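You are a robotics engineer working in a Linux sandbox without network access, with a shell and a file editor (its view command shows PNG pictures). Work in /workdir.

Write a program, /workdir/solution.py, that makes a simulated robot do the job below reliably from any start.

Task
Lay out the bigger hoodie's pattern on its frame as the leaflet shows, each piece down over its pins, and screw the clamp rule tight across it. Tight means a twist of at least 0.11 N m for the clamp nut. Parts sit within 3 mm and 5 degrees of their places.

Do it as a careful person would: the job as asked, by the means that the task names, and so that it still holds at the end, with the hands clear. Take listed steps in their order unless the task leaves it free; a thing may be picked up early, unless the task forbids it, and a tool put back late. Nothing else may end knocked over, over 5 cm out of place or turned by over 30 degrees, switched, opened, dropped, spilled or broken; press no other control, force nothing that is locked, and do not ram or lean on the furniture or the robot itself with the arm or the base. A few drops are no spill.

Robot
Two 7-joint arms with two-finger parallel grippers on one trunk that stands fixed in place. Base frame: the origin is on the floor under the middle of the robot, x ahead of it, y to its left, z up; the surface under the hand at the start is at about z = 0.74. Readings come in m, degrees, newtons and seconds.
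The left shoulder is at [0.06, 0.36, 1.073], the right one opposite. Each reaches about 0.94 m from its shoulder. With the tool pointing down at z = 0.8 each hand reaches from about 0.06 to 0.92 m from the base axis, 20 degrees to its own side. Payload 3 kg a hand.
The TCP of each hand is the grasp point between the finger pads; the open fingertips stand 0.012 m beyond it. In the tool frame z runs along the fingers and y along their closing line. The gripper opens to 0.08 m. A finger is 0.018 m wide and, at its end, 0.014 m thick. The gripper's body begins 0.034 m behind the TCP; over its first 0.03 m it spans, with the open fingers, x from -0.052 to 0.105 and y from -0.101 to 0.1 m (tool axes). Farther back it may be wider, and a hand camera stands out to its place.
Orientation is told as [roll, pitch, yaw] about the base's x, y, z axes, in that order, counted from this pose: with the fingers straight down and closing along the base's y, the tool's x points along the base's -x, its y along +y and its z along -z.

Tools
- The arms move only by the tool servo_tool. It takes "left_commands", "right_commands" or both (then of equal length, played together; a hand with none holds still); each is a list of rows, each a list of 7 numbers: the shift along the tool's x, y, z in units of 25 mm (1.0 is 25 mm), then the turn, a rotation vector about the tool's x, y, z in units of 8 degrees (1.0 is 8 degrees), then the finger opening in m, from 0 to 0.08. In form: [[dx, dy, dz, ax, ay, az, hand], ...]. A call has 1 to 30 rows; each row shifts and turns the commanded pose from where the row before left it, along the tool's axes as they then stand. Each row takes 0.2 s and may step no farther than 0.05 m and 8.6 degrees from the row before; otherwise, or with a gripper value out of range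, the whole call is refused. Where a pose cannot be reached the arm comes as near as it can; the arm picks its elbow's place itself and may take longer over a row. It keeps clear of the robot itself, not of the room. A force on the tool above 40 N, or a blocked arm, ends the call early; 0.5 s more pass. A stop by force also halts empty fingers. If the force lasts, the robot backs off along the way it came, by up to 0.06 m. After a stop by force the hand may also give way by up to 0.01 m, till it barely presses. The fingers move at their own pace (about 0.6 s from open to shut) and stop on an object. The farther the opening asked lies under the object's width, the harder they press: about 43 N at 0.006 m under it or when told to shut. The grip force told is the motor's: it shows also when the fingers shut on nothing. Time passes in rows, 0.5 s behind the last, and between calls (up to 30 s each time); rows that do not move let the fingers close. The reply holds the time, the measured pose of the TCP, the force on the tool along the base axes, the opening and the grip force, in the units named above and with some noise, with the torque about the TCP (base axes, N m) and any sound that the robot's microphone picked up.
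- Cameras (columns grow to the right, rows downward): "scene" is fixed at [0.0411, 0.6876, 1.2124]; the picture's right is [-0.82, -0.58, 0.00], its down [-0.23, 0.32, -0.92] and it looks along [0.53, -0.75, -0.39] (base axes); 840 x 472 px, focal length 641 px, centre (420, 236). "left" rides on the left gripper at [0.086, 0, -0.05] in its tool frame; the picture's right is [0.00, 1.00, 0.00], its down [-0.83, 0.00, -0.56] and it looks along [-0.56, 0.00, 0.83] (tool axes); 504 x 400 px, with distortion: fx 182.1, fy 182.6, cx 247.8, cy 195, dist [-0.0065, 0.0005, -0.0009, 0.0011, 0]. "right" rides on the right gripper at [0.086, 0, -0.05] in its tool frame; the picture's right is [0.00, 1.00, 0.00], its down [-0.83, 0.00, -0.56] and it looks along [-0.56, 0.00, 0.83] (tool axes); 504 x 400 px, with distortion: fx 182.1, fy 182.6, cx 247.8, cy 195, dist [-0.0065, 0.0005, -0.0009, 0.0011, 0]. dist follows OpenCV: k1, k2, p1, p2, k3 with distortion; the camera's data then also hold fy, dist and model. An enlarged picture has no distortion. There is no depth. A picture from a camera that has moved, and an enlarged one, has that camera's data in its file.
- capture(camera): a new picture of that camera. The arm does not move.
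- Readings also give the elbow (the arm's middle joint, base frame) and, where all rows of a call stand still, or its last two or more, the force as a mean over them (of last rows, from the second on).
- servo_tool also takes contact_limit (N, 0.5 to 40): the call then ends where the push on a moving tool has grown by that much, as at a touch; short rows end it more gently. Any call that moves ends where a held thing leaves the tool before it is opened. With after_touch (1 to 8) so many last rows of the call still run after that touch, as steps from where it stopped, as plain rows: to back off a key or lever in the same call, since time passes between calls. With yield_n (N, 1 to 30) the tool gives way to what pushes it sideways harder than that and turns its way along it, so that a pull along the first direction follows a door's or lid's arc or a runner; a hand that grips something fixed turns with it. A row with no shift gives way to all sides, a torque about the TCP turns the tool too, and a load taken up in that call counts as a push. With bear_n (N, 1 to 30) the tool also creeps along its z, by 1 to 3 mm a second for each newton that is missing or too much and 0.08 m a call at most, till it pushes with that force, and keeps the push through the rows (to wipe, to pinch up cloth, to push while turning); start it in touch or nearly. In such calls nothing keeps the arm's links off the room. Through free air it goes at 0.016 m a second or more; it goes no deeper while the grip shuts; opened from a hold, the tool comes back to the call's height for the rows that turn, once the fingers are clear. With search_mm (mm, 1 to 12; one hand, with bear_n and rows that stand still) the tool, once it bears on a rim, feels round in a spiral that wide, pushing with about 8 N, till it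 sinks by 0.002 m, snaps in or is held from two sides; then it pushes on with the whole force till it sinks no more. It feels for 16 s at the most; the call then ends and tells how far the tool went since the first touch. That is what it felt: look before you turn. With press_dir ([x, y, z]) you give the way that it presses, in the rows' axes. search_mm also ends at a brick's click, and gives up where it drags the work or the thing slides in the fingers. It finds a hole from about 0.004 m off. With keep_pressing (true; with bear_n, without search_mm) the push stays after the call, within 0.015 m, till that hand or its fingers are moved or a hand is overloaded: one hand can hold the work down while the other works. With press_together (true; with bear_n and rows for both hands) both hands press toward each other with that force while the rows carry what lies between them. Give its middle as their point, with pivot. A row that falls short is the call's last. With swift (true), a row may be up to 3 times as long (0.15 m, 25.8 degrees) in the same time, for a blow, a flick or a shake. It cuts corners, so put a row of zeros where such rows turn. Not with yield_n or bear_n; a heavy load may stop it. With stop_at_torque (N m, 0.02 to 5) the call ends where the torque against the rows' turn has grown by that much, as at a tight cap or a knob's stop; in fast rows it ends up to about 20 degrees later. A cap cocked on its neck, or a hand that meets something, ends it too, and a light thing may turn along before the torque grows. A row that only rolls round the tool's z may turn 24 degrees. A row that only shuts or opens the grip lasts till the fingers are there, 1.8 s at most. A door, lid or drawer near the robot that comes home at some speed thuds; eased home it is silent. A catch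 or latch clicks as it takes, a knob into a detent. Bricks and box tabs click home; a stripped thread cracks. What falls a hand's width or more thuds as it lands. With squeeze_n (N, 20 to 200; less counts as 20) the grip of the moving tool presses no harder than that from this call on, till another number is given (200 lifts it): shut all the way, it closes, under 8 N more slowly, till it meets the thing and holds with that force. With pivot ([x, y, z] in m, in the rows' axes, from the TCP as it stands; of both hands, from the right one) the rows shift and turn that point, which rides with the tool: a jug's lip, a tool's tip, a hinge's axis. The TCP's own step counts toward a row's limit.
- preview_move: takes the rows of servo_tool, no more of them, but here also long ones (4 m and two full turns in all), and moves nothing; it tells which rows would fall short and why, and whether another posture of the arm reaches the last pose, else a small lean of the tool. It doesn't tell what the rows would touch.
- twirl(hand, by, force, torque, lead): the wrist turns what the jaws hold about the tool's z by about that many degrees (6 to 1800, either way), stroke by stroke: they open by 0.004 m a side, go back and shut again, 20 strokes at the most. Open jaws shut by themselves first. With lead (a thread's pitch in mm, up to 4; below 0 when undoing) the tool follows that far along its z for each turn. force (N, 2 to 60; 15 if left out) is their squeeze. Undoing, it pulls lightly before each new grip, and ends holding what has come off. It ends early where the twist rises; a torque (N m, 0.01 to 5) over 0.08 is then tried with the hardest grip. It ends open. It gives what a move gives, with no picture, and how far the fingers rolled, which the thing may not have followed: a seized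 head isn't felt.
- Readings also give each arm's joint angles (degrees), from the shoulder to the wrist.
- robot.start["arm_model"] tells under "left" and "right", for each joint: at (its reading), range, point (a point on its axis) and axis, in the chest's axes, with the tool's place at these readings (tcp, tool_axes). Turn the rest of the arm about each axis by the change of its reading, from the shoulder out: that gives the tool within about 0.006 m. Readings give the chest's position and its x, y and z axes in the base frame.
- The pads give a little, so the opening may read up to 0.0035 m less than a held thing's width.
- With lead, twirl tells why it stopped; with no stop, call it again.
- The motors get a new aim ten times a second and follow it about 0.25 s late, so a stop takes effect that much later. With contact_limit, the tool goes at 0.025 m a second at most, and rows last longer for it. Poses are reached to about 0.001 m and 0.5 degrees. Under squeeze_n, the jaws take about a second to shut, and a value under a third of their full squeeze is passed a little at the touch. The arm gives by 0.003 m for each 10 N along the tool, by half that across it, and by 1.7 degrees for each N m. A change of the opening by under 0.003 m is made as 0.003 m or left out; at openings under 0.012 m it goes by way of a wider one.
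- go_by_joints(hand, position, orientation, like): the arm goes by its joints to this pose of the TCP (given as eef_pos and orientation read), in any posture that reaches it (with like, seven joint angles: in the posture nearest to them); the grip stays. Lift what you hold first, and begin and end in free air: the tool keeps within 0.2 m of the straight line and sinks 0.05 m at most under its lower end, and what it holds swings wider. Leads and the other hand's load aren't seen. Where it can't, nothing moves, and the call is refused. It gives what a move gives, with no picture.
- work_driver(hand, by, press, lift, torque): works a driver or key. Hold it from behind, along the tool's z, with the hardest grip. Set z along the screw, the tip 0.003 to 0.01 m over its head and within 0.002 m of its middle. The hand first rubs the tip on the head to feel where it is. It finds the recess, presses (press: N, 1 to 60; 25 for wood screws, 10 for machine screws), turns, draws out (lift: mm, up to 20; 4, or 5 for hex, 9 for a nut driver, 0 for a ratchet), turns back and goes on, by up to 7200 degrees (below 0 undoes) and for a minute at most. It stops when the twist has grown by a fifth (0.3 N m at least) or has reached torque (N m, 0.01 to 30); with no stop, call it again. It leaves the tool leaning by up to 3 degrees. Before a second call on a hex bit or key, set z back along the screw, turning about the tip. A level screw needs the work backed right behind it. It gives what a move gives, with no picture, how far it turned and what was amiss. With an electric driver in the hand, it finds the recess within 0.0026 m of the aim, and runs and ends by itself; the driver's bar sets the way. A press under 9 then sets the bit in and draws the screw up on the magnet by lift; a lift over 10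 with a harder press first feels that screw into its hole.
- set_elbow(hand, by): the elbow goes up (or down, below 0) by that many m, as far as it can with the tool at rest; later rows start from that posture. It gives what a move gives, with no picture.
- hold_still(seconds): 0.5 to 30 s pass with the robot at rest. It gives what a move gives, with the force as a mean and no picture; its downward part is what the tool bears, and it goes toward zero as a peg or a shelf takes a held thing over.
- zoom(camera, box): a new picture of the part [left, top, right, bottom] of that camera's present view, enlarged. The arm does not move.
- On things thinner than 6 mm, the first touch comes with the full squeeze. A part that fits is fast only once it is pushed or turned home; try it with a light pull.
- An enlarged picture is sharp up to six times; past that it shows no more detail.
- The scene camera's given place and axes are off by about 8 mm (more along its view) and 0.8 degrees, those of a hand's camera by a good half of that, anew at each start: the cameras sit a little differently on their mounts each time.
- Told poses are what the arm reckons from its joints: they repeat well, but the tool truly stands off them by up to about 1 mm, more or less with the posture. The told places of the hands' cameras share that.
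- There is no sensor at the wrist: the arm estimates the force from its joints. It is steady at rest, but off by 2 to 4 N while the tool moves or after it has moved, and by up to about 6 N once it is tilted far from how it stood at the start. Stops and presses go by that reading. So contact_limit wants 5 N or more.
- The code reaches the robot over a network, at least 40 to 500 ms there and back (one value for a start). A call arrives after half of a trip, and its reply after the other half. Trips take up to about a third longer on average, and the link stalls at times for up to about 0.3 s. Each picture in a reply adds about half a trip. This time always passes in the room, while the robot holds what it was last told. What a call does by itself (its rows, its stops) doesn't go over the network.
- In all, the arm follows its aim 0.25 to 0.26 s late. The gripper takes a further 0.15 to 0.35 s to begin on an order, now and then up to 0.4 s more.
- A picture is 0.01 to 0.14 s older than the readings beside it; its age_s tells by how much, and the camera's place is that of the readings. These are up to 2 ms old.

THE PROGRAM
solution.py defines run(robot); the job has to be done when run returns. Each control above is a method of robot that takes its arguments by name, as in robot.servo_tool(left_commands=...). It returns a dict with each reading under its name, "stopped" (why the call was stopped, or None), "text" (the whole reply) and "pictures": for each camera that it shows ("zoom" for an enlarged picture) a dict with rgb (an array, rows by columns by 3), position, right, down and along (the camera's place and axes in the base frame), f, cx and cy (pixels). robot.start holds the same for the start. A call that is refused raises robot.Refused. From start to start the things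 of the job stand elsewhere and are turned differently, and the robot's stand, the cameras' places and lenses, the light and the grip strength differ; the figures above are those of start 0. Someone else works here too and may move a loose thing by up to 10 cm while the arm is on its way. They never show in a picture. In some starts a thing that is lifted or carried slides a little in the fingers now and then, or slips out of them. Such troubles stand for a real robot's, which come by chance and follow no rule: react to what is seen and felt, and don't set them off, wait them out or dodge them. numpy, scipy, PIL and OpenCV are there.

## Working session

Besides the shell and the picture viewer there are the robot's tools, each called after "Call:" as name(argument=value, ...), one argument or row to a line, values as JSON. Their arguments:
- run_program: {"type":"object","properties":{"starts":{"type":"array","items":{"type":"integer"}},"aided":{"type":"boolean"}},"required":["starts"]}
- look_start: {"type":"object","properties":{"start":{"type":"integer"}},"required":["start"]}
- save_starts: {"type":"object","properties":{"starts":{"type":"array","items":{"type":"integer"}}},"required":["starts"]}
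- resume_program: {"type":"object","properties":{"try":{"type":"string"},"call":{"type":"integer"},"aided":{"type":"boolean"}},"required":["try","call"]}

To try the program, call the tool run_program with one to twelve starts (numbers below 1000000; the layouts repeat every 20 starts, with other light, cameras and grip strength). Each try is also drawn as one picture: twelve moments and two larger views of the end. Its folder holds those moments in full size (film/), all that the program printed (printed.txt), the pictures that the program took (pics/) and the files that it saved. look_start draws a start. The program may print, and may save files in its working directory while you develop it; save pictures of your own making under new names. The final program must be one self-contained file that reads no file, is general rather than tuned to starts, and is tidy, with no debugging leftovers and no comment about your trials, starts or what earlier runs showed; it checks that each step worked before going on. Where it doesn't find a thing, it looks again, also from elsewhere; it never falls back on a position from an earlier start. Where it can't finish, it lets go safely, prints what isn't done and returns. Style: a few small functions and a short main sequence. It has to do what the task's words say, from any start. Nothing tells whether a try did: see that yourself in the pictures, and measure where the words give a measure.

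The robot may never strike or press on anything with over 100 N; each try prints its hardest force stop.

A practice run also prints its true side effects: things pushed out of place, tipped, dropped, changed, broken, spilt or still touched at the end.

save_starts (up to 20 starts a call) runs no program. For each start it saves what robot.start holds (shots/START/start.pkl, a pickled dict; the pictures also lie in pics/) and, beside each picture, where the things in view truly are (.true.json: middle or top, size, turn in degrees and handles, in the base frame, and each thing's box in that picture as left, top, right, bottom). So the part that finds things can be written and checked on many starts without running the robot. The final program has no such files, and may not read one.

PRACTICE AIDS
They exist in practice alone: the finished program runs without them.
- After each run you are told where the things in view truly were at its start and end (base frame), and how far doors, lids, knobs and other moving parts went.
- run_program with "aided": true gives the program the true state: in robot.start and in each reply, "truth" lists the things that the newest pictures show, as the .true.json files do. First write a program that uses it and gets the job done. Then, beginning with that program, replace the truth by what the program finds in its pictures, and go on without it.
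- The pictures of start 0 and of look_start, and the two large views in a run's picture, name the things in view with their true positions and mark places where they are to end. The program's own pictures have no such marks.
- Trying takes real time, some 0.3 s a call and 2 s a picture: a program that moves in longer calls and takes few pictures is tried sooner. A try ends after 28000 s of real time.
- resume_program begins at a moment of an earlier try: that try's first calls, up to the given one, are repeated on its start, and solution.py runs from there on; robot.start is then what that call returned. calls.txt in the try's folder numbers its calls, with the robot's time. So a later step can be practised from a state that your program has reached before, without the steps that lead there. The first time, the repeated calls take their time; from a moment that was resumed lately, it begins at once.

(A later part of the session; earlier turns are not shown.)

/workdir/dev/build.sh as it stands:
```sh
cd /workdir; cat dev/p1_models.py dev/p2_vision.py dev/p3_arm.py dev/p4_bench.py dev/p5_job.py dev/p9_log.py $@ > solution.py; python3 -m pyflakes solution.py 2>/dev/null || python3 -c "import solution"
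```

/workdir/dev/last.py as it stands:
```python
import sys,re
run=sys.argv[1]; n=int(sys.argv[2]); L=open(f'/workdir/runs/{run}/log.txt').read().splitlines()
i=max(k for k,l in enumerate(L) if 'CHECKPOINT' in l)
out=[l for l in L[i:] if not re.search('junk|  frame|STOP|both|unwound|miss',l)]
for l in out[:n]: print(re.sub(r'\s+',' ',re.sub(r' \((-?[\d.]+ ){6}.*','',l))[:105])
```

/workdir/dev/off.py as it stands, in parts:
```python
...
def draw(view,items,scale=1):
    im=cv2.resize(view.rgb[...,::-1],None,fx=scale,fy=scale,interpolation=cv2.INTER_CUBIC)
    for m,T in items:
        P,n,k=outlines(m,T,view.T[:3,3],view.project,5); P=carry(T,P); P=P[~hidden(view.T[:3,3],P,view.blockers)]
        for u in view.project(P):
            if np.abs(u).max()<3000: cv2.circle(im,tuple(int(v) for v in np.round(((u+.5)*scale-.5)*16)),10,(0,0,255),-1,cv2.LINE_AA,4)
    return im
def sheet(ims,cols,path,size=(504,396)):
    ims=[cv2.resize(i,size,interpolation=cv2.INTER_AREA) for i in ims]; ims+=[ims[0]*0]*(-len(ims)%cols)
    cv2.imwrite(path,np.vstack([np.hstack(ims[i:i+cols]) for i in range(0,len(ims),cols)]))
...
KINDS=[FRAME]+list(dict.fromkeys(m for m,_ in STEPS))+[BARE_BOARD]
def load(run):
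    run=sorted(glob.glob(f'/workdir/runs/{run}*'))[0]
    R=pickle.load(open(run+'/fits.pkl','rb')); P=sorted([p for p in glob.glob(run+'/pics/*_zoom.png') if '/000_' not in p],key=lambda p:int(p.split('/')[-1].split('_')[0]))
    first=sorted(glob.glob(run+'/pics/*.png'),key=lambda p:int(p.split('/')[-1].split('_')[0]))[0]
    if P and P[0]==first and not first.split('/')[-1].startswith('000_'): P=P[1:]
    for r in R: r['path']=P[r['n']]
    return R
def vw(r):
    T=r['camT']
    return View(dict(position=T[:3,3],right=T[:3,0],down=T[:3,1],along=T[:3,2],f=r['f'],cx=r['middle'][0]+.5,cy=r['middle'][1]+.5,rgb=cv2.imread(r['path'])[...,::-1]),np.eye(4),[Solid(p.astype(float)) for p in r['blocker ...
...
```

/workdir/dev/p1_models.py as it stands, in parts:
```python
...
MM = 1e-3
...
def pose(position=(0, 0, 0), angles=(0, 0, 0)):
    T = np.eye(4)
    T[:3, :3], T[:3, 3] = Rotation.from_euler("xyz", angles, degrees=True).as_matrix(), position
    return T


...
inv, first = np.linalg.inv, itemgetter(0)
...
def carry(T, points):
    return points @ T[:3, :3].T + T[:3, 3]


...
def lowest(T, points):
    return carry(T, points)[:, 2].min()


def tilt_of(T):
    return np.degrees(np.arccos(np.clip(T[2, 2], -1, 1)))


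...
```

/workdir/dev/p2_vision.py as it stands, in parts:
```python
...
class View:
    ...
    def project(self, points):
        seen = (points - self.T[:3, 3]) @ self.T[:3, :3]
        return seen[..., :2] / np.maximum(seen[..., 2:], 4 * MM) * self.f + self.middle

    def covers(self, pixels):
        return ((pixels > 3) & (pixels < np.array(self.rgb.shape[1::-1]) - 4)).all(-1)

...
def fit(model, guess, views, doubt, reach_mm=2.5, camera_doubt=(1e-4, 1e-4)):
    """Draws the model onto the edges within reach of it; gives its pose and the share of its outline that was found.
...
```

Call:
run_program(
  starts=[33,34,35,36,37,38,39,40],
)

```text
start 33: the program ran to its end; ended at 2840 s after 1595 calls; force stops 0; side effects: none; picture: runs/031_start33/film.png
truly, at the start (base frame, m): front piece middle [0.5, 0.315, 0.76], turned -86.0 degrees; front piece middle [0.68, -0.205, 0.76], turned -93.0 degrees; yoke piece middle [0.71, -0.29, 0.76], turned -78.0 degrees; yoke piece middle [0.62, 0.225, 0.76], turned -98.0 degrees; side panel middle [0.514, 0.451, 0.751], turned -8.0 degrees; side panel middle [0.505, -0.334, 0.76], turned -59.0 degrees; sleeve piece middle [0.51, -0.205, 0.76], turned -87.0 degrees; sleeve piece middle [0.63, 0.315, 0.76], turned -94.0 degrees; cuff piece middle [0.788, 0.319, 0.76], turned -82.0 degrees; cuff piece middle [0.585, -0.29, 0.76], turned -104.0 degrees; hood half middle [0.705, 0.235, 0.76], turned -75.0 degrees; hood half middle [0.595, -0.215, 0.76], turned -110.0 degrees; centre strip middle [0.5, -0.262, 0.76], turned -90.0 degrees; neck insert middle [0.647, -0.29, 0.76], turned -65.0 degrees; hood gusset middle [0.51, 0.2, 0.76], turned -85.0 degrees; hem band middle [0.476, -0.052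, 0.76], turned -90.0 degrees
truly, at the end (base frame, m): front piece middle [0.581, -0.026, 0.774], turned -90.0 degrees; yoke piece middle [0.651, -0.026, 0.774], turned -90.0 degrees; yoke piece middle [0.651, 0.044, 0.774], turned -90.0 degrees; side panel middle [0.581, 0.081, 0.774], turned -91.0 degrees; side panel middle [0.581, -0.062, 0.774], turned -91.0 degrees; sleeve piece middle [0.605, -0.095, 0.774], turned -90.0 degrees; sleeve piece middle [0.606, 0.114, 0.774], turned -91.0 degrees; cuff piece middle [0.545, 0.115, 0.774], turned -90.0 degrees; cuff piece middle [0.544, -0.095, 0.774], turned -90.0 degrees; hood half middle [0.7, -0.022, 0.774], turned -90.0 degrees; hood half middle [0.7, 0.04, 0.774], turned -90.0 degrees; centre strip middle [0.581, 0.009, 0.774], turned -91.0 degrees; neck insert middle [0.651, 0.009, 0.774], turned -90.0 degrees; hood gusset middle [0.7, 0.009, 0.774], turned -90.0 degrees; hem band middle [0.525, 0.01, 0.774], turned -90.0 degrees; clamp rule middle [0.62, 0.01, 0.779], turned -90.0 degrees
Done: the pattern is laid out and the clamp rule is screwed tight.

start 34: the program ran to its end; ended at 2114 s after 1382 calls; force stops 0; side effects: none; picture: runs/031_start34/film.png
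truly, at the start (base frame, m): front piece middle [0.35, 0.365, 0.76], turned -86.0 degrees; front piece middle [0.53, -0.155, 0.76], turned -93.0 degrees; yoke piece middle [0.579, -0.248, 0.76], turned 117.0 degrees; yoke piece middle [0.47, 0.275, 0.76], turned -98.0 degrees; side panel middle [0.36, 0.295, 0.76], turned -93.0 degrees; side panel middle [0.323, -0.32, 0.751], turned -65.0 degrees; sleeve piece middle [0.36, -0.155, 0.76], turned -87.0 degrees; sleeve piece middle [0.48, 0.365, 0.76], turned -94.0 degrees; cuff piece middle [0.554, 0.471, 0.751], turned -26.0 degrees; cuff piece middle [0.435, -0.24, 0.76], turned -104.0 degrees; hood half middle [0.555, 0.285, 0.76], turned -75.0 degrees; hood half middle [0.445, -0.165, 0.76], turned -110.0 degrees; centre strip middle [0.35, -0.212, 0.76], turned -90.0 degrees; neck insert middle [0.497, -0.24, 0.76], turned -65.0 degrees; hood gusset middle [0.36, 0.25, 0.76], turned -85.0 degrees; hem band middle [0.326, -0.002, 0.76], turned -90.0 degrees
truly, at the end (base frame, m): front piece middle [0.428, 0.024, 0.774], turned -90.0 degrees; front piece middle [0.429, 0.095, 0.774], turned -91.0 degrees; yoke piece middle [0.497, 0.023, 0.774], turned -91.0 degrees; yoke piece middle [0.498, 0.094, 0.774], turned -90.0 degrees; side panel middle [0.429, 0.13, 0.774], turned -91.0 degrees; side panel middle [0.428, -0.012, 0.774], turned -91.0 degrees; sleeve piece middle [0.452, -0.045, 0.774], turned -90.0 degrees; sleeve piece middle [0.453, 0.164, 0.774], turned -91.0 degrees; cuff piece middle [0.392, 0.164, 0.774], turned -91.0 degrees; cuff piece middle [0.391, -0.046, 0.774], turned -90.0 degrees; hood half middle [0.547, 0.027, 0.774], turned -91.0 degrees; hood half middle [0.547, 0.089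, 0.774], turned -90.0 degrees; centre strip middle [0.429, 0.059, 0.774], turned -90.0 degrees; neck insert middle [0.498, 0.059, 0.774], turned -90.0 degrees; hood gusset middle [0.547, 0.058, 0.774], turned -91.0 degrees; hem band middle [0.371, 0.06, 0.774], turned -91.0 degrees
Done: the pattern is laid out and the clamp rule is screwed tight.

start 35: the program ran to its end; ended at 2287 s after 1136 calls; force stops 0; side effects: none; picture: runs/031_start35/film.png
truly, at the start (base frame, m): front piece middle [0.45, 0.265, 0.76], turned -86.0 degrees; front piece middle [0.63, -0.255, 0.76], turned -93.0 degrees; yoke piece middle [0.66, -0.34, 0.76], turned -78.0 degrees; yoke piece middle [0.57, 0.175, 0.76], turned -98.0 degrees; side panel middle [0.438, 0.203, 0.76], turned -82.0 degrees; side panel middle [0.364, -0.257, 0.757], turned 12.0 degrees; sleeve piece middle [0.46, -0.255, 0.76], turned -87.0 degrees; sleeve piece middle [0.58, 0.265, 0.76], turned -94.0 degrees; cuff piece middle [0.773, 0.294, 0.76], turned -147.0 degrees; cuff piece middle [0.541, -0.35, 0.76], turned 101.0 degrees; hood half middle [0.641, 0.173, 0.76], turned 28.0 degrees; hood half middle [0.545, -0.265, 0.76], turned -110.0 degrees; centre strip middle [0.45, -0.312, 0.76], turned -90.0 degrees; neck insert middle [0.597, -0.34, 0.76], turned -65.0 degrees; hood gusset middle [0.46, 0.15, 0.76], turned -85.0 degrees; hem band middle [0.426, -0.102, 0.76], turned -90.0 degrees
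truly, at the end (base frame, m): front piece middle [0.53, -0.076, 0.774], turned -90.0 degrees; front piece middle [0.53, -0.004, 0.774], turned -90.0 degrees; yoke piece middle [0.6, -0.076, 0.774], turned -90.0 degrees; yoke piece middle [0.599, -0.005, 0.774], turned -90.0 degrees; side panel middle [0.53, 0.031, 0.774], turned -90.0 degrees; side panel middle [0.53, -0.112, 0.774], turned -90.0 degrees; sleeve piece middle [0.554, -0.145, 0.774], turned -90.0 degrees; sleeve piece middle [0.554, 0.065, 0.774], turned -90.0 degrees; cuff piece middle [0.493, 0.065, 0.774], turned 90.0 degrees; cuff piece middle [0.493, -0.145, 0.774], turned 90.0 degrees; hood half middle [0.649, -0.071, 0.774], turned -90.0 degrees; hood half middle [0.648, -0.009, 0.774], turned -90.0 degrees; centre strip middle [0.53, -0.04, 0.774], turned -90.0 degrees; neck insert middle [0.6, -0.04, 0.774], turned -90.0 degrees; hood gusset middle [0.648, -0.04, 0.774], turned -90.0 degrees; hem band middle [0.473, -0.04, 0.774], turned -90.0 degrees
Done: the pattern is laid out and the clamp rule is screwed tight.

start 36: the program ran to its end; ended at 1932 s after 1216 calls; force stops 0; side effects: none; picture: runs/031_start36/film.png
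truly, at the start (base frame, m): front piece middle [0.45, 0.265, 0.76], turned -86.0 degrees; front piece middle [0.63, -0.255, 0.76], turned -93.0 degrees; yoke piece middle [0.672, -0.346, 0.76], turned 44.0 degrees; yoke piece middle [0.575, 0.157, 0.76], turned 1.0 degrees; side panel middle [0.46, 0.195, 0.76], turned -93.0 degrees; side panel middle [0.549, -0.435, 0.751], turned 87.0 degrees; sleeve piece middle [0.46, -0.255, 0.76], turned -87.0 degrees; sleeve piece middle [0.58, 0.265, 0.76], turned -94.0 degrees; cuff piece middle [0.759, 0.269, 0.76], turned 22.0 degrees; cuff piece middle [0.535, -0.34, 0.76], turned -104.0 degrees; hood half middle [0.655, 0.185, 0.76], turned -75.0 degrees; hood half middle [0.545, -0.265, 0.76], turned -110.0 degrees; centre strip middle [0.45, -0.312, 0.76], turned -90.0 degrees; neck insert middle [0.597, -0.34, 0.76], turned -65.0 degrees; hood gusset middle [0.46, 0.15, 0.76], turned -85.0 degrees; hem band middle [0.426, -0.102, 0.76], turned -90.0 degrees
truly, at the end (base frame, m): front piece middle [0.53, -0.076, 0.774], turned -91.0 degrees; front piece middle [0.53, -0.005, 0.774], turned -90.0 degrees; yoke piece middle [0.599, -0.076, 0.774], turned -91.0 degrees; yoke piece middle [0.6, -0.006, 0.774], turned -90.0 degrees; side panel middle [0.531, 0.031, 0.774], turned -90.0 degrees; side panel middle [0.53, -0.112, 0.774], turned -90.0 degrees; sleeve piece middle [0.554, -0.146, 0.774], turned -90.0 degrees; sleeve piece middle [0.554, 0.064, 0.774], turned -90.0 degrees; cuff piece middle [0.493, 0.065, 0.774], turned -90.0 degrees; cuff piece middle [0.492, -0.145, 0.774], turned -90.0 degrees; hood half middle [0.648, -0.072, 0.774], turned -90.0 degrees; hood half middle [0.649, -0.01, 0.774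], turned -90.0 degrees; centre strip middle [0.53, -0.041, 0.774], turned -91.0 degrees; neck insert middle [0.6, -0.041, 0.774], turned -90.0 degrees; hood gusset middle [0.648, -0.041, 0.774], turned -90.0 degrees; hem band middle [0.473, -0.04, 0.774], turned -90.0 degrees
Done: the pattern is laid out and the clamp rule is screwed tight.

start 37: the program crashed; ended at 2130 s after 1341 calls; force stops 0; side effects: none; picture: runs/031_start37/film.png
truly, at the start (base frame, m): front piece middle [0.45, 0.215, 0.76], turned -86.0 degrees; front piece middle [0.63, -0.305, 0.76], turned -93.0 degrees; yoke piece middle [0.66, -0.39, 0.76], turned -78.0 degrees; yoke piece middle [0.57, 0.125, 0.76], turned -98.0 degrees; side panel middle [0.642, 0.323, 0.751], turned 72.0 degrees; side panel middle [0.481, -0.483, 0.756], turned -173.0 degrees; sleeve piece middle [0.408, -0.291, 0.76], turned 93.0 degrees; sleeve piece middle [0.58, 0.215, 0.76], turned -94.0 degrees; cuff piece middle [0.742, 0.188, 0.76], turned 41.0 degrees; cuff piece middle [0.535, -0.39, 0.76], turned -104.0 degrees; hood half middle [0.655, 0.135, 0.76], turned -75.0 degrees; hood half middle [0.545, -0.315, 0.76], turned -110.0 degrees; centre strip middle [0.45, -0.362, 0.76], turned -90.0 degrees; neck insert middle [0.597, -0.39, 0.76], turned -65.0 degrees; hood gusset middle [0.424, 0.004, 0.76], turned 177.0 degrees; hem band middle [0.426, -0.152, 0.76], turned -90.0 degrees
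truly, at the end (base frame, m): front piece middle [0.532, -0.126, 0.774], turned -90.0 degrees; front piece middle [0.532, -0.054, 0.774], turned -90.0 degrees; yoke piece middle [0.602, -0.126, 0.774], turned -90.0 degrees; yoke piece middle [0.602, -0.055, 0.774], turned -90.0 degrees; side panel middle [0.532, -0.018, 0.774], turned -90.0 degrees; side panel middle [0.532, -0.161, 0.774], turned -90.0 degrees; sleeve piece middle [0.556, -0.195, 0.774], turned -90.0 degrees; sleeve piece middle [0.556, 0.015, 0.774], turned -90.0 degrees; cuff piece middle [0.495, 0.015, 0.774], turned 89.0 degrees; cuff piece middle [0.495, -0.194, 0.774], turned -91.0 degrees; hood half middle [0.65, -0.121, 0.774], turned -90.0 degrees; hood half middle [0.651, -0.059, 0.774], turned -90.0 degrees; centre strip middle [0.532, -0.09, 0.774], turned -90.0 degrees; neck insert middle [0.602, -0.089, 0.774], turned -90.0 degrees; hood gusset middle [0.651, -0.09, 0.774], turned -91.0 degrees; hem band middle [0.475, -0.09, 0.774], turned -90.0 degrees
Traceback (most recent call last):
  File "solution.py", line 1235, in run
    try: (main or _run)(Counting(robot))
         ~~~~~~~~~~~~~~^^^^^^^^^^^^^^^^^
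  File "solution.py", line 1171, in run
    lay(bench, model, seat)
    ~~~^^^^^^^^^^^^^^^^^^^^
  File "solution.py", line 1082, in lay
    bench.find_again(part, 0.1)
    ~~~~~~~~~~~~~~~~^^^^^^^^^^^
  File "solution.py", line 881, in find_again
    self.find([other.model for other in near], part.T[:3, 3])
    ~~~~~~~~~^^^^^^^^^^^^^^^^^^^^^^^^^^^^^^^^^^^^^^^^^^^^^^^^
  File "solution.py", line 866, in find
    part = self.identify(arm, other, places[0], set(wanted), True, demand)
  File "solution.py", line 844, in identify
    poses = [best_fit(model, heights, views, (8, 15), (4, 10) if askew else [4])[0] for heights in guesses]
             ~~~~~~~~^^^^^^^^^^^^^^^^^^^^^^^^^^^^^^^^^^^^^^^^^^^^^^^^^^^^^^^^^^^
  File "solution.py", line 414, in best_fit
    return max((fit(model, guess, views, doubt, reach) for guess in guesses for reach in reaches), key=lambda item: item[1])
  File "solution.py", line 414, in <genexpr>
    return max((fit(model, guess, views, doubt, reach) for guess in guesses for reach in reaches), key=lambda item: item[1])
                ~~~^^^^^^^^^^^^^^^^^^^^^^^^^^^^^^^^^^^
  File "solution.py", line 1230, in fit
    T, q = _fit(model, guess, views, *a, **k)
           ~~~~^^^^^^^^^^^^^^^^^^^^^^^^^^^^^^
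  File "solution.py", line 397, in fit
    rows = np.vstack([matches(model, T, view, reach) for view, reach in zip(views, reaches)])
                      ~~~~~~~^^^^^^^^^^^^^^^^^^^^^^^
  File "solution.py", line 383, in matches
    return np.column_stack([np.full(len(points), reach), *nearest_edges(view, pixels[keep], normals, reach, model is BARE_BOARD), numbers[keep],
                                                          ~~~~~~~~~~~~~^^^^^^^^^^^^^^^^^^^^^^^^^^^^^^^^^^^^^^^^^^^^^^^^^^^^^^^^^
  File "solution.py", line 354, in nearest_edges
    profile = cv2.remap(view.colours, spots, None, cv2.INTER_LINEAR, borderMode=cv2.BORDER_REPLICATE)
cv2.error: OpenCV(4.12.0) /io/opencv/modules/imgproc/src/imgwarp.cpp:1713: error: (-215:Assertion failed) dst.cols < SHRT_MAX && dst.rows < SHRT_MAX && src.cols < SHRT_MAX && src.rows < SHRT_MAX in function 'remap'

start 38: the program ran to its end; ended at 2116 s after 1238 calls; force stops 0; side effects: none; picture: runs/031_start38/film.png
truly, at the start (base frame, m): front piece middle [0.45, 0.315, 0.76], turned -86.0 degrees; front piece middle [0.63, -0.205, 0.76], turned -93.0 degrees; yoke piece middle [0.66, -0.29, 0.76], turned -78.0 degrees; yoke piece middle [0.545, 0.223, 0.76], turned 82.0 degrees; side panel middle [0.46, 0.245, 0.76], turned -93.0 degrees; side panel middle [0.551, -0.387, 0.751], turned 93.0 degrees; sleeve piece middle [0.46, -0.205, 0.76], turned -87.0 degrees; sleeve piece middle [0.58, 0.315, 0.76], turned -94.0 degrees; cuff piece middle [0.744, 0.376, 0.757], turned 44.0 degrees; cuff piece middle [0.535, -0.29, 0.76], turned -104.0 degrees; hood half middle [0.655, 0.235, 0.76], turned -75.0 degrees; hood half middle [0.545, -0.215, 0.76], turned -110.0 degrees; centre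 strip middle [0.468, -0.293, 0.76], turned 170.0 degrees; neck insert middle [0.597, -0.29, 0.76], turned -65.0 degrees; hood gusset middle [0.46, 0.2, 0.76], turned -85.0 degrees; hem band middle [0.426, -0.052, 0.76], turned -90.0 degrees
truly, at the end (base frame, m): front piece middle [0.532, -0.026, 0.774], turned -90.0 degrees; front piece middle [0.531, 0.045, 0.774], turned -90.0 degrees; yoke piece middle [0.601, -0.027, 0.774], turned -90.0 degrees; yoke piece middle [0.601, 0.045, 0.774], turned -90.0 degrees; side panel middle [0.532, 0.081, 0.774], turned -90.0 degrees; side panel middle [0.531, -0.062, 0.774], turned -90.0 degrees; sleeve piece middle [0.556, -0.095, 0.774], turned -90.0 degrees; sleeve piece middle [0.556, 0.114, 0.774], turned -90.0 degrees; cuff piece middle [0.495, 0.115, 0.774], turned -90.0 degrees; cuff piece middle [0.495, -0.096, 0.774], turned 89.0 degrees; hood half middle [0.65, -0.022, 0.774], turned -90.0 degrees; hood half middle [0.65, 0.04, 0.774], turned -90.0 degrees; centre strip middle [0.532, 0.01, 0.774], turned -90.0 degrees; neck insert middle [0.601, 0.009, 0.774], turned -90.0 degrees; hood gusset middle [0.65, 0.009, 0.774], turned -90.0 degrees; hem band middle [0.475, 0.009, 0.774], turned -90.0 degrees
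Done: the pattern is laid out and the clamp rule is screwed tight.

start 39: the program ran to its end; ended at 1292 s after 710 calls; force stops 0; side effects: none; picture: runs/031_start39/film.png
truly, at the start (base frame, m): front piece middle [0.5, 0.265, 0.76], turned -86.0 degrees; front piece middle [0.68, -0.255, 0.76], turned -93.0 degrees; yoke piece middle [0.71, -0.34, 0.76], turned -78.0 degrees; yoke piece middle [0.62, 0.175, 0.76], turned -98.0 degrees; side panel middle [0.414, 0.191, 0.756], turned -179.0 degrees; side panel middle [0.478, -0.394, 0.76], turned 26.0 degrees; sleeve piece middle [0.51, -0.255, 0.76], turned -87.0 degrees; sleeve piece middle [0.63, 0.265, 0.76], turned -94.0 degrees; cuff piece middle [0.715, 0.353, 0.751], turned -14.0 degrees; cuff piece middle [0.585, -0.34, 0.76], turned -104.0 degrees; hood half middle [0.705, 0.185, 0.76], turned -75.0 degrees; hood half middle [0.595, -0.265, 0.76], turned -110.0 degrees; centre strip middle [0.5, -0.312, 0.76], turned -90.0 degrees; neck insert middle [0.647, -0.34, 0.76], turned -65.0 degrees; hood gusset middle [0.475, 0.168, 0.76], turned 37.0 degrees; hem band middle [0.476, -0.102, 0.76], turned -90.0 degrees
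truly, at the end (base frame, m): front piece middle [0.5, 0.265, 0.76], turned -86.0 degrees; front piece middle [0.68, -0.255, 0.76], turned -93.0 degrees; yoke piece middle [0.71, -0.34, 0.76], turned -78.0 degrees; yoke piece middle [0.62, 0.175, 0.76], turned -98.0 degrees; side panel middle [0.414, 0.191, 0.756], turned -179.0 degrees; side panel middle [0.478, -0.394, 0.76], turned 26.0 degrees; sleeve piece middle [0.51, -0.255, 0.76], turned -87.0 degrees; sleeve piece middle [0.63, 0.265, 0.76], turned -94.0 degrees; cuff piece middle [0.715, 0.353, 0.751], turned -14.0 degrees; cuff piece middle [0.585, -0.34, 0.76], turned -104.0 degrees; hood half middle [0.705, 0.185, 0.76], turned -75.0 degrees; hood half middle [0.595, -0.265, 0.76], turned -110.0 degrees; centre strip middle [0.5, -0.312, 0.76], turned -90.0 degrees; neck insert middle [0.633, -0.22, 0.761], turned 52.0 degrees; hood gusset middle [0.7, -0.04, 0.774], turned -90.0 degrees; hem band middle [0.476, -0.102, 0.76], turned -90.0 degrees
Stopped: not to be seen: neck insert. Not done: lay the neck insert, lay the centre strip, lay the front, lay the front, lay the hood half, lay the hood half, lay the yoke, lay the yoke, lay the hem band, lay the side panel, lay the side panel, lay the cuff, lay the cuff, lay the sleeve, lay the sleeve, lay the clamp rule, lay the clamp nut, lay the clamp nut, screw the clamp rule tight.

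start 40: the program ran to its end; ended at 1723 s after 1092 calls; force stops 0; side effects: none; picture: runs/031_start40/film.png
truly, at the start (base frame, m): front piece middle [0.5, 0.265, 0.76], turned -86.0 degrees; front piece middle [0.68, -0.255, 0.76], turned -93.0 degrees; yoke piece middle [0.71, -0.34, 0.76], turned -78.0 degrees; yoke piece middle [0.62, 0.175, 0.76], turned -98.0 degrees; side panel middle [0.51, 0.195, 0.76], turned -93.0 degrees; side panel middle [0.464, -0.389, 0.76], turned 142.0 degrees; sleeve piece middle [0.51, -0.255, 0.76], turned -87.0 degrees; sleeve piece middle [0.63, 0.265, 0.76], turned -94.0 degrees; cuff piece middle [0.581, 0.368, 0.751], turned -159.0 degrees; cuff piece middle [0.585, -0.34, 0.76], turned -104.0 degrees; hood half middle [0.705, 0.185, 0.76], turned -75.0 degrees; hood half middle [0.595, -0.265, 0.76], turned -110.0 degrees; centre strip middle [0.5, -0.312, 0.76], turned -90.0 degrees; neck insert middle [0.647, -0.34, 0.76], turned -65.0 degrees; hood gusset middle [0.51, 0.15, 0.76], turned -85.0 degrees; hem band middle [0.476, -0.102, 0.76], turned -90.0 degrees
truly, at the end (base frame, m): front piece middle [0.581, -0.076, 0.774], turned -90.0 degrees; front piece middle [0.581, -0.005, 0.774], turned -90.0 degrees; yoke piece middle [0.651, -0.075, 0.774], turned -90.0 degrees; yoke piece middle [0.651, -0.005, 0.774], turned -90.0 degrees; side panel middle [0.581, 0.031, 0.774], turned -90.0 degrees; side panel middle [0.581, -0.112, 0.774], turned -90.0 degrees; sleeve piece middle [0.605, -0.144, 0.774], turned -90.0 degrees; sleeve piece middle [0.605, 0.065, 0.774], turned -90.0 degrees; cuff piece middle [0.544, 0.065, 0.774], turned -91.0 degrees; cuff piece middle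 [0.544, -0.145, 0.774], turned -89.0 degrees; hood half middle [0.7, -0.071, 0.774], turned -90.0 degrees; hood half middle [0.7, -0.009, 0.774], turned -90.0 degrees; centre strip middle [0.581, -0.04, 0.774], turned -90.0 degrees; neck insert middle [0.651, -0.04, 0.774], turned -90.0 degrees; hood gusset middle [0.7, -0.04, 0.774], turned -91.0 degrees; hem band middle [0.524, -0.04, 0.774], turned -90.0 degrees
Done: the pattern is laid out and the clamp rule is screwed tight.
```

```bash
cd /workdir && sh dev/build.sh; for s in 33 34 35 36 37 38 39 40; do echo -n "$s:$(grep -c DROP runs/031_start$s/log.txt) "; done; echo; python3 dev/last.py 031_start39 26; echo; python3 dev/last.py 031_start37 30
```

```text
33:12 34:7 35:10 36:13 37:10 38:10 39:2 40:10 
116 CHECKPOINT 1 call 261
116 neck insert 414.80
116 plan 0.79 right ([-0.2 0.2 85.0] [-0.1 -0.1 59.9])
117 track 0.97 [0.0 0.1 -1.0 0.1 0.0 0.1]
118 track 0.93 [0.3 -0.0 0.0 0.5 -0.5 -0.1]
118 width 12.00 39.70
118 DROP neck insert [1.1 -35.4 39.3]
119 track 0.14 [12.3 -7.5 -0.9 -4.4 -4.6 4.7]
130 seen neck insert 8 0.00 [13.0 -171.7 6.2] 137.43
132 seen neck insert 8 0.00 [12.7 -171.4 6.4] 137.40
140 seen neck insert 8 0.31 [-79.5 -159.3 19.6] 118.49
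154 seen neck insert 8 0.24 [-230.8 -441.2 -9.0] 93.73
167 seen neck insert 8 0.33 [12.1 -186.8 5.3] 62.33
173 seen neck insert 6 0.30 [88.7 -171.3 23.0] 66.33
176 seen neck insert 8 0.22 [-68.3 -165.4 9.4] 66.51
202 seen neck insert 8 0.43 [13.7 -169.3 -3.1] 124.29
204 seen neck insert 8 0.36 [-38.3 -259.5 12.0] 63.54
206 seen neck insert 6 0.16 [-66.3 -160.9 14.9] 130.57
212 seen neck insert 2 0.31 [80.9 -162.9 17.2] 130.55
217 seen neck insert 8 0.30 [-131.3 -249.9 12.8] 61.16
220 seen neck insert 8 0.27 [-57.1 167.2 19.2] 61.48
222 seen neck insert 8 0.18 [-38.9 178.8 29.3] 61.43
225 seen neck insert 8 0.27 [80.6 177.3 26.8] 61.45
232 seen neck insert 6 0.45 [-200.7 -319.1 20.1] 92.16
254 seen neck insert 8 0.30 [101.2 31.9 15.5] 67.76
257 seen neck insert 8 0.00 [-117.8 6.4 -5.7] 66.41

383 CHECKPOINT 16 call 1046
383 clamp rule 1459.90
383 plan 0.84 right ([0.2 1.2 -0.0] [-0.1 0.0 -0.3])
384 track 0.85 [4.2 -1.2 1.6 0.3 -2.4 0.2]
385 track 0.76 [0.9 0.2 0.2 -0.4 -0.1 -0.3]
385 width 43.60 28.00
385 move failed right True [95.3 3.4 1.6 -0.0 -0.4 -0.0]
386 track 0.23 [-11.0 7.5 0.6 0.3 -4.6 0.3]
391 seen clamp rule 1 0.36 [-252.9 112.7 125.3] 79.71
393 seen clamp rule 3 0.81 [-171.7 2.3 -4.8] 111.68
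396 seen clamp rule 2 0.97 [-169.6 3.6 -5.1] 110.52
396 clamp rule 1523.70
396 plan 4.63 right ([-20.5 9.4 86.7])
397 track 0.97 [8.8 -3.9 0.4 -0.0 -0.2 1.1]
397 move failed right True [1.1 0.4 -3.6 0.2 -0.0 -0.3]
398 track 0.88 [2.8 0.7 -0.1 0.1 0.5 -1.5]
399 clamp rule 1544.00
401 seen clamp rule 1 0.52 [-186.9 11.6 -6.2] 1.05
403 seen clamp rule 1 0.00 [-228.8 96.7 153.0] 87.89
405 seen clamp rule 2 0.71 [-173.8 6.0 -4.9] 95.14
408 seen clamp rule 4 0.40 [-251.9 115.3 125.6] 77.76
410 seen clamp rule 3 0.75 [-177.8 9.7 -10.9] 68.72
417 seen clamp rule 1 0.00 [-191.7 185.2 -12.1] 12.65
419 seen clamp rule 1 0.80 [-124.2 71.4 1.0] 19.17
422 seen clamp rule 3 0.47 [-188.5 -180.9 -16.6] 3.94
429 seen clamp rule 1 0.50 [210.6 -201.0 138.4] 78.90
443 seen clamp rule 4 0.50 [-230.0 -409.4 -8.6] 94.76
456 seen clamp rule 3 0.32 [-205.2 130.7 127.3] 103.33
458 seen clamp rule 2 0.00 [-170.4 2.8 -10.8] 109.82
461 seen clamp rule 3 0.31 [-211.9 132.1 128.4] 76.70
```

```bash
cd /workdir/dev && cat > t31.py <<'E'
from off import *
def best(run,ns):
    R=load(run); rs=[r for r in R if r['ns']==list(ns)]; r=max(rs,key=lambda r:r['q']); print(run,ns,r['q'],tilt_of(r['T']))
    return [draw(vw(next(x for x in rs if x['n']==n)),[(KINDS[r['kind']],r['T'])],1.2) for n in ns]
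ims=best('031_start39',(130,129))+best('031_start37',(396,395))
R=load('031_start37')
for n in (397,398):
    r=max((r for r in R if r['n']==n),key=lambda r:r['q']); ims.append(draw(vw(r),[(KINDS[r['kind']],r['T'])],1.2))
sheet(ims,2,'/workdir/tmp/a.png',(604,480))
E
python3 t31.py; grep -n "STOP" ../runs/031_start37/log.txt | tail -4 | cut -c1-250
```

```text
031_start39 (130, 129) 0.9661098674937 137.43019109896886
031_start37 (396, 395) 0.8193735723295604 110.22288046595378
524:385   STOP 1060 4 (right hand): the held thing left the tool; the commanded pose is now the measured one  [0.4 0.5 -0.6] [-0.6 -0.3 1.7]
537:397   STOP 1088 5 (right hand): the force on the tool changed by as much as was asked; the commanded pose now lies on the row' s line, as far along as the tool got [-0.2 -0.2 1.7] [0.1 1.8 3.3]
603:472   STOP 1262 2 (right hand): the force on the tool changed by as much as was asked; the commanded pose now lies on the row' s line, as far along as the tool got [2.0 0.0 -0.8] [0.4 0.0 3.7]
```

View /workdir/tmp/a.png

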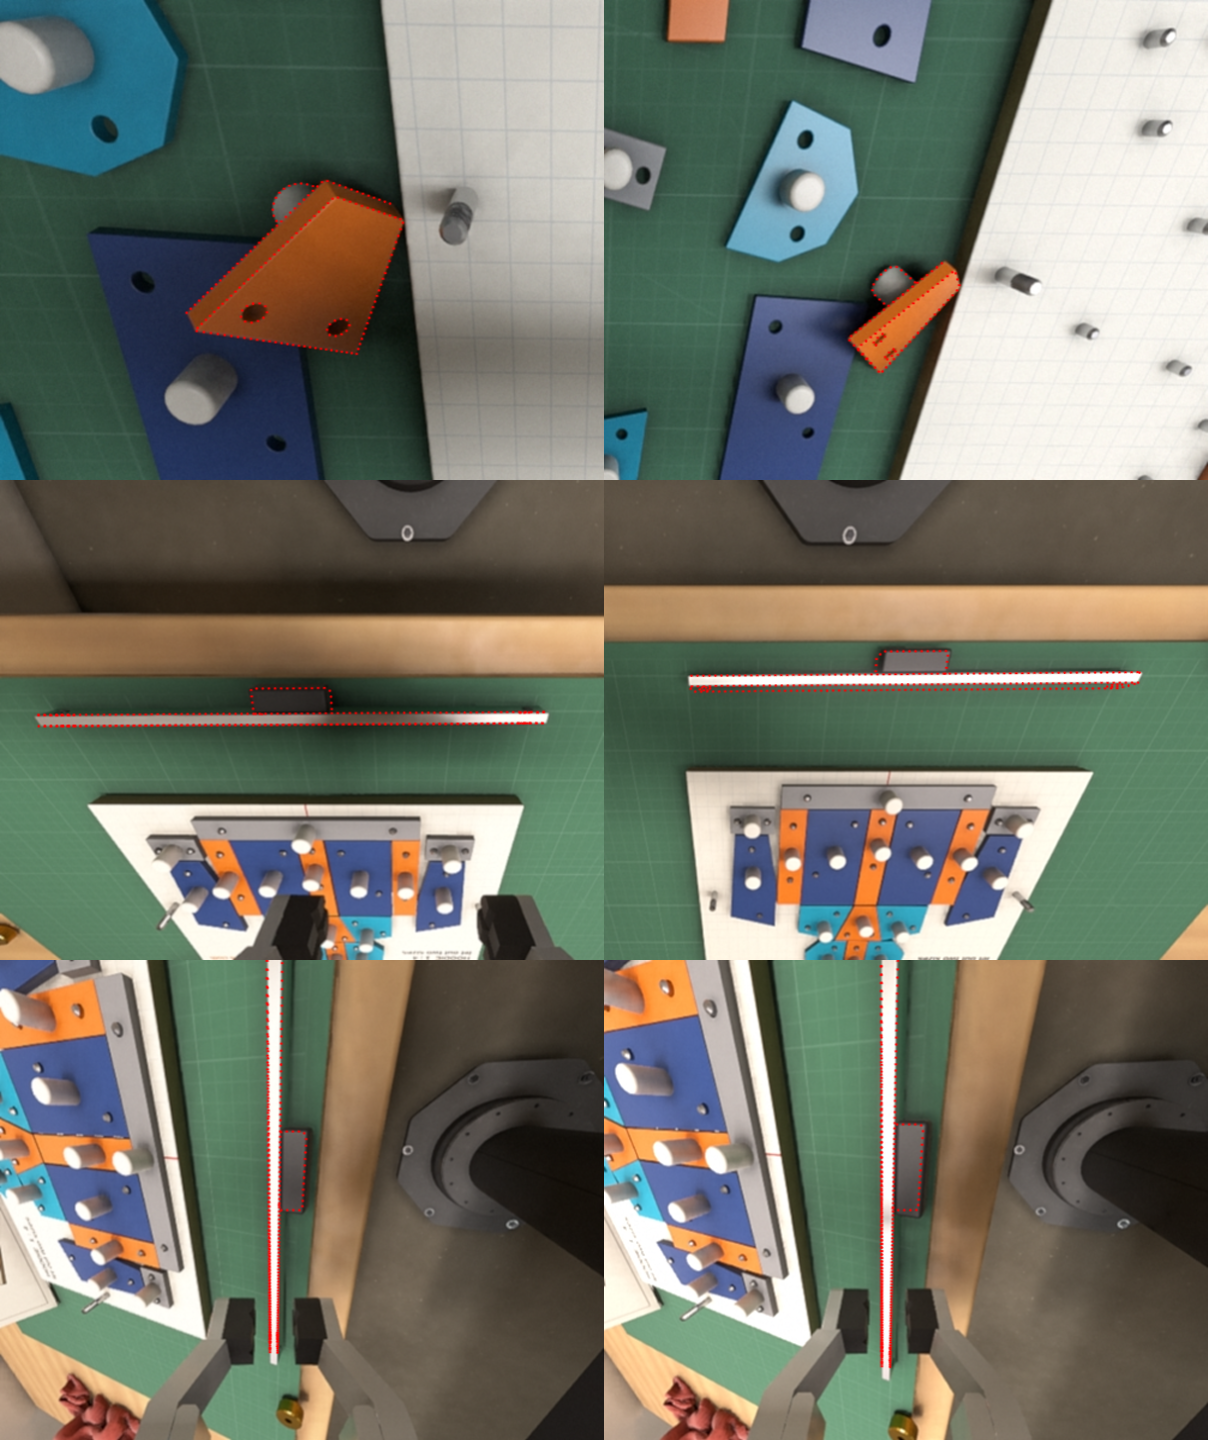

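```bash
cd /workdir/dev && cat > t32.py <<'E'
from off import *
R=load('031_start37'); S=pickle.load(open('/workdir/runs/031_start37/states.pkl','rb')); site=next(iter(S.values()))['site']
V={n:vw(next(r for r in R if r['n']==n)) for n in (392,393,395,396,397,398,404,405)}
for n,v in V.items(): print(n,(inv(site)@v.T)[:3,3]/MM)
T0=max((r for r in R if r['ns']==[396,395]),key=lambda r:r['q'])['T']
for ns in ([396,395],[397,396,395],[393,392],[405,404],[398,405,404]):
    for d in (-25,-16,-8,0):
        G=T0@pose(angles=(0,d*np.sign(T0[2,0])*-1,0))
        T,q=fit(CLAMP_RULE,G,[V[n] for n in ns],(8,15),3)
        print(ns,f'from {tilt_of(G):.0f} -> {tilt_of(T):.0f} q {q:.2f} low {(lowest(T,CLAMP_RULE.points)-site[2,3])/MM:.1f}', end=' | ')
    print()
E
python3 t32.py; cd ..; grep -h -A3 "DROP clamp rule" runs/0*/log.txt | grep "DROP\|seen\|track" | cut -c1-80 | head -30
```

```text
392 [-206.1    97.49  277.48]
393 [-240.39  -60.02  163.37]
395 [-202.41 -101.56  274.86]
396 [-233.14   66.45  162.46]
397 [-215.18  -27.2   112.83]
398 [-208.8   -23.09   96.37]
404 [-206.3    97.49  277.47]
405 [-239.89  -59.73  165.98]
[396, 395] from 85 -> 96 q 0.44 low 8.0 | [396, 395] from 94 -> 110 q 0.82 low -17.4 | [396, 395] from 102 -> 110 q 0.82 low -17.4 | [396, 395] from 110 -> 110 q 0.82 low -17.4 | 
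[397, 396, 395] from 85 -> 90 q 0.37 low 5.4 | [397, 396, 395] from 94 -> 110 q 0.81 low -17.7 | [397, 396, 395] from 102 -> 110 q 0.81 low -17.7 | [397, 396, 395] from 110 -> 110 q 0.81 low -17.7 | 
[393, 392] from 85 -> 88 q 0.41 low -13.4 | [393, 392] from 94 -> 88 q 0.42 low -13.5 | [393, 392] from 102 -> 112 q 0.71 low -18.4 | [393, 392] from 110 -> 112 q 0.70 low -18.4 | 
[405, 404] from 85 -> 88 q 0.40 low -12.0 | [405, 404] from 94 -> 97 q 0.49 low -11.9 | [405, 404] from 102 -> 111 q 0.65 low -17.3 | [405, 404] from 110 -> 111 q 0.66 low -17.3 | 
[398, 405, 404] from 85 -> 86 q 0.33 low -13.0 | [398, 405, 404] from 94 -> 108 q 0.54 low -29.0 | [398, 405, 404] from 102 -> 108 q 0.54 low -37.5 | [398, 405, 404] from 110 -> 111 q 0.56 low -13.7 | 
333   DROP clamp rule [-79.7 2.8 41.0]
334   track 0.26 [-0.7 -0.5 0.1 1.5 -0.6 1.6]
376   DROP clamp rule [-37.0 1.0 41.2]
377   track 0.20 [11.8 12.5 0.6 1.0 -1.6 1.6]
383   seen clamp rule 1 1.01 [-126.3 3.5 -15.1] 1.33
391   DROP clamp rule [-2.7 -0.5 41.6]
392   track 0.24 [-7.6 5.6 -1.2 0.5 2.8 4.5]
276   DROP clamp rule [-36.8 0.1 41.3]
277   track 0.20 [13.3 12.0 0.5 -0.8 0.8 -0.2]
283   seen clamp rule 1 1.13 [-162.4 8.5 -14.6] 2.29
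271   DROP clamp rule [-0.5 -1.9 40.6]
272   track 0.25 [-10.5 -1.4 -0.5 -1.0 -3.4 -0.2]
```

```bash
cd /workdir/dev && cat > t33.py <<'E'
from off import *
R=load('031_start37'); ims=[]
V={n:vw(next(r for r in R if r['n']==n)) for n in (395,396,397,398)}
T0=max((r for r in R if r['ns']==[396,395]),key=lambda r:r['q'])['T']
T,q=fit(CLAMP_RULE,T0,[V[397],V[396],V[395]],(8,15),3)
for n,p in [(396,(0,0,.01)),(397,(0,0,.01)),(397,(0,.14,0)),(397,(0,-.14,0))]:
    v=V[n]; c=v.project(carry(T,np.array(p)))
    if not v.covers(c): continue
    v.rgb=np.clip((v.rgb/255.)**0.55*255,0,255).astype(np.uint8)
    for items in ([],[(CLAMP_RULE,T)]):
        im=draw(v,items,4); x,y=(c*4).astype(int); w=200; ims.append(im[max(y-w,0):y+w,max(x-w,0):x+w])
sheet(ims[0::2]+ims[1::2],len(ims)//2,'/workdir/tmp/a.png',(400,400))
E
python3 t33.py
```

```text
(no output)
```

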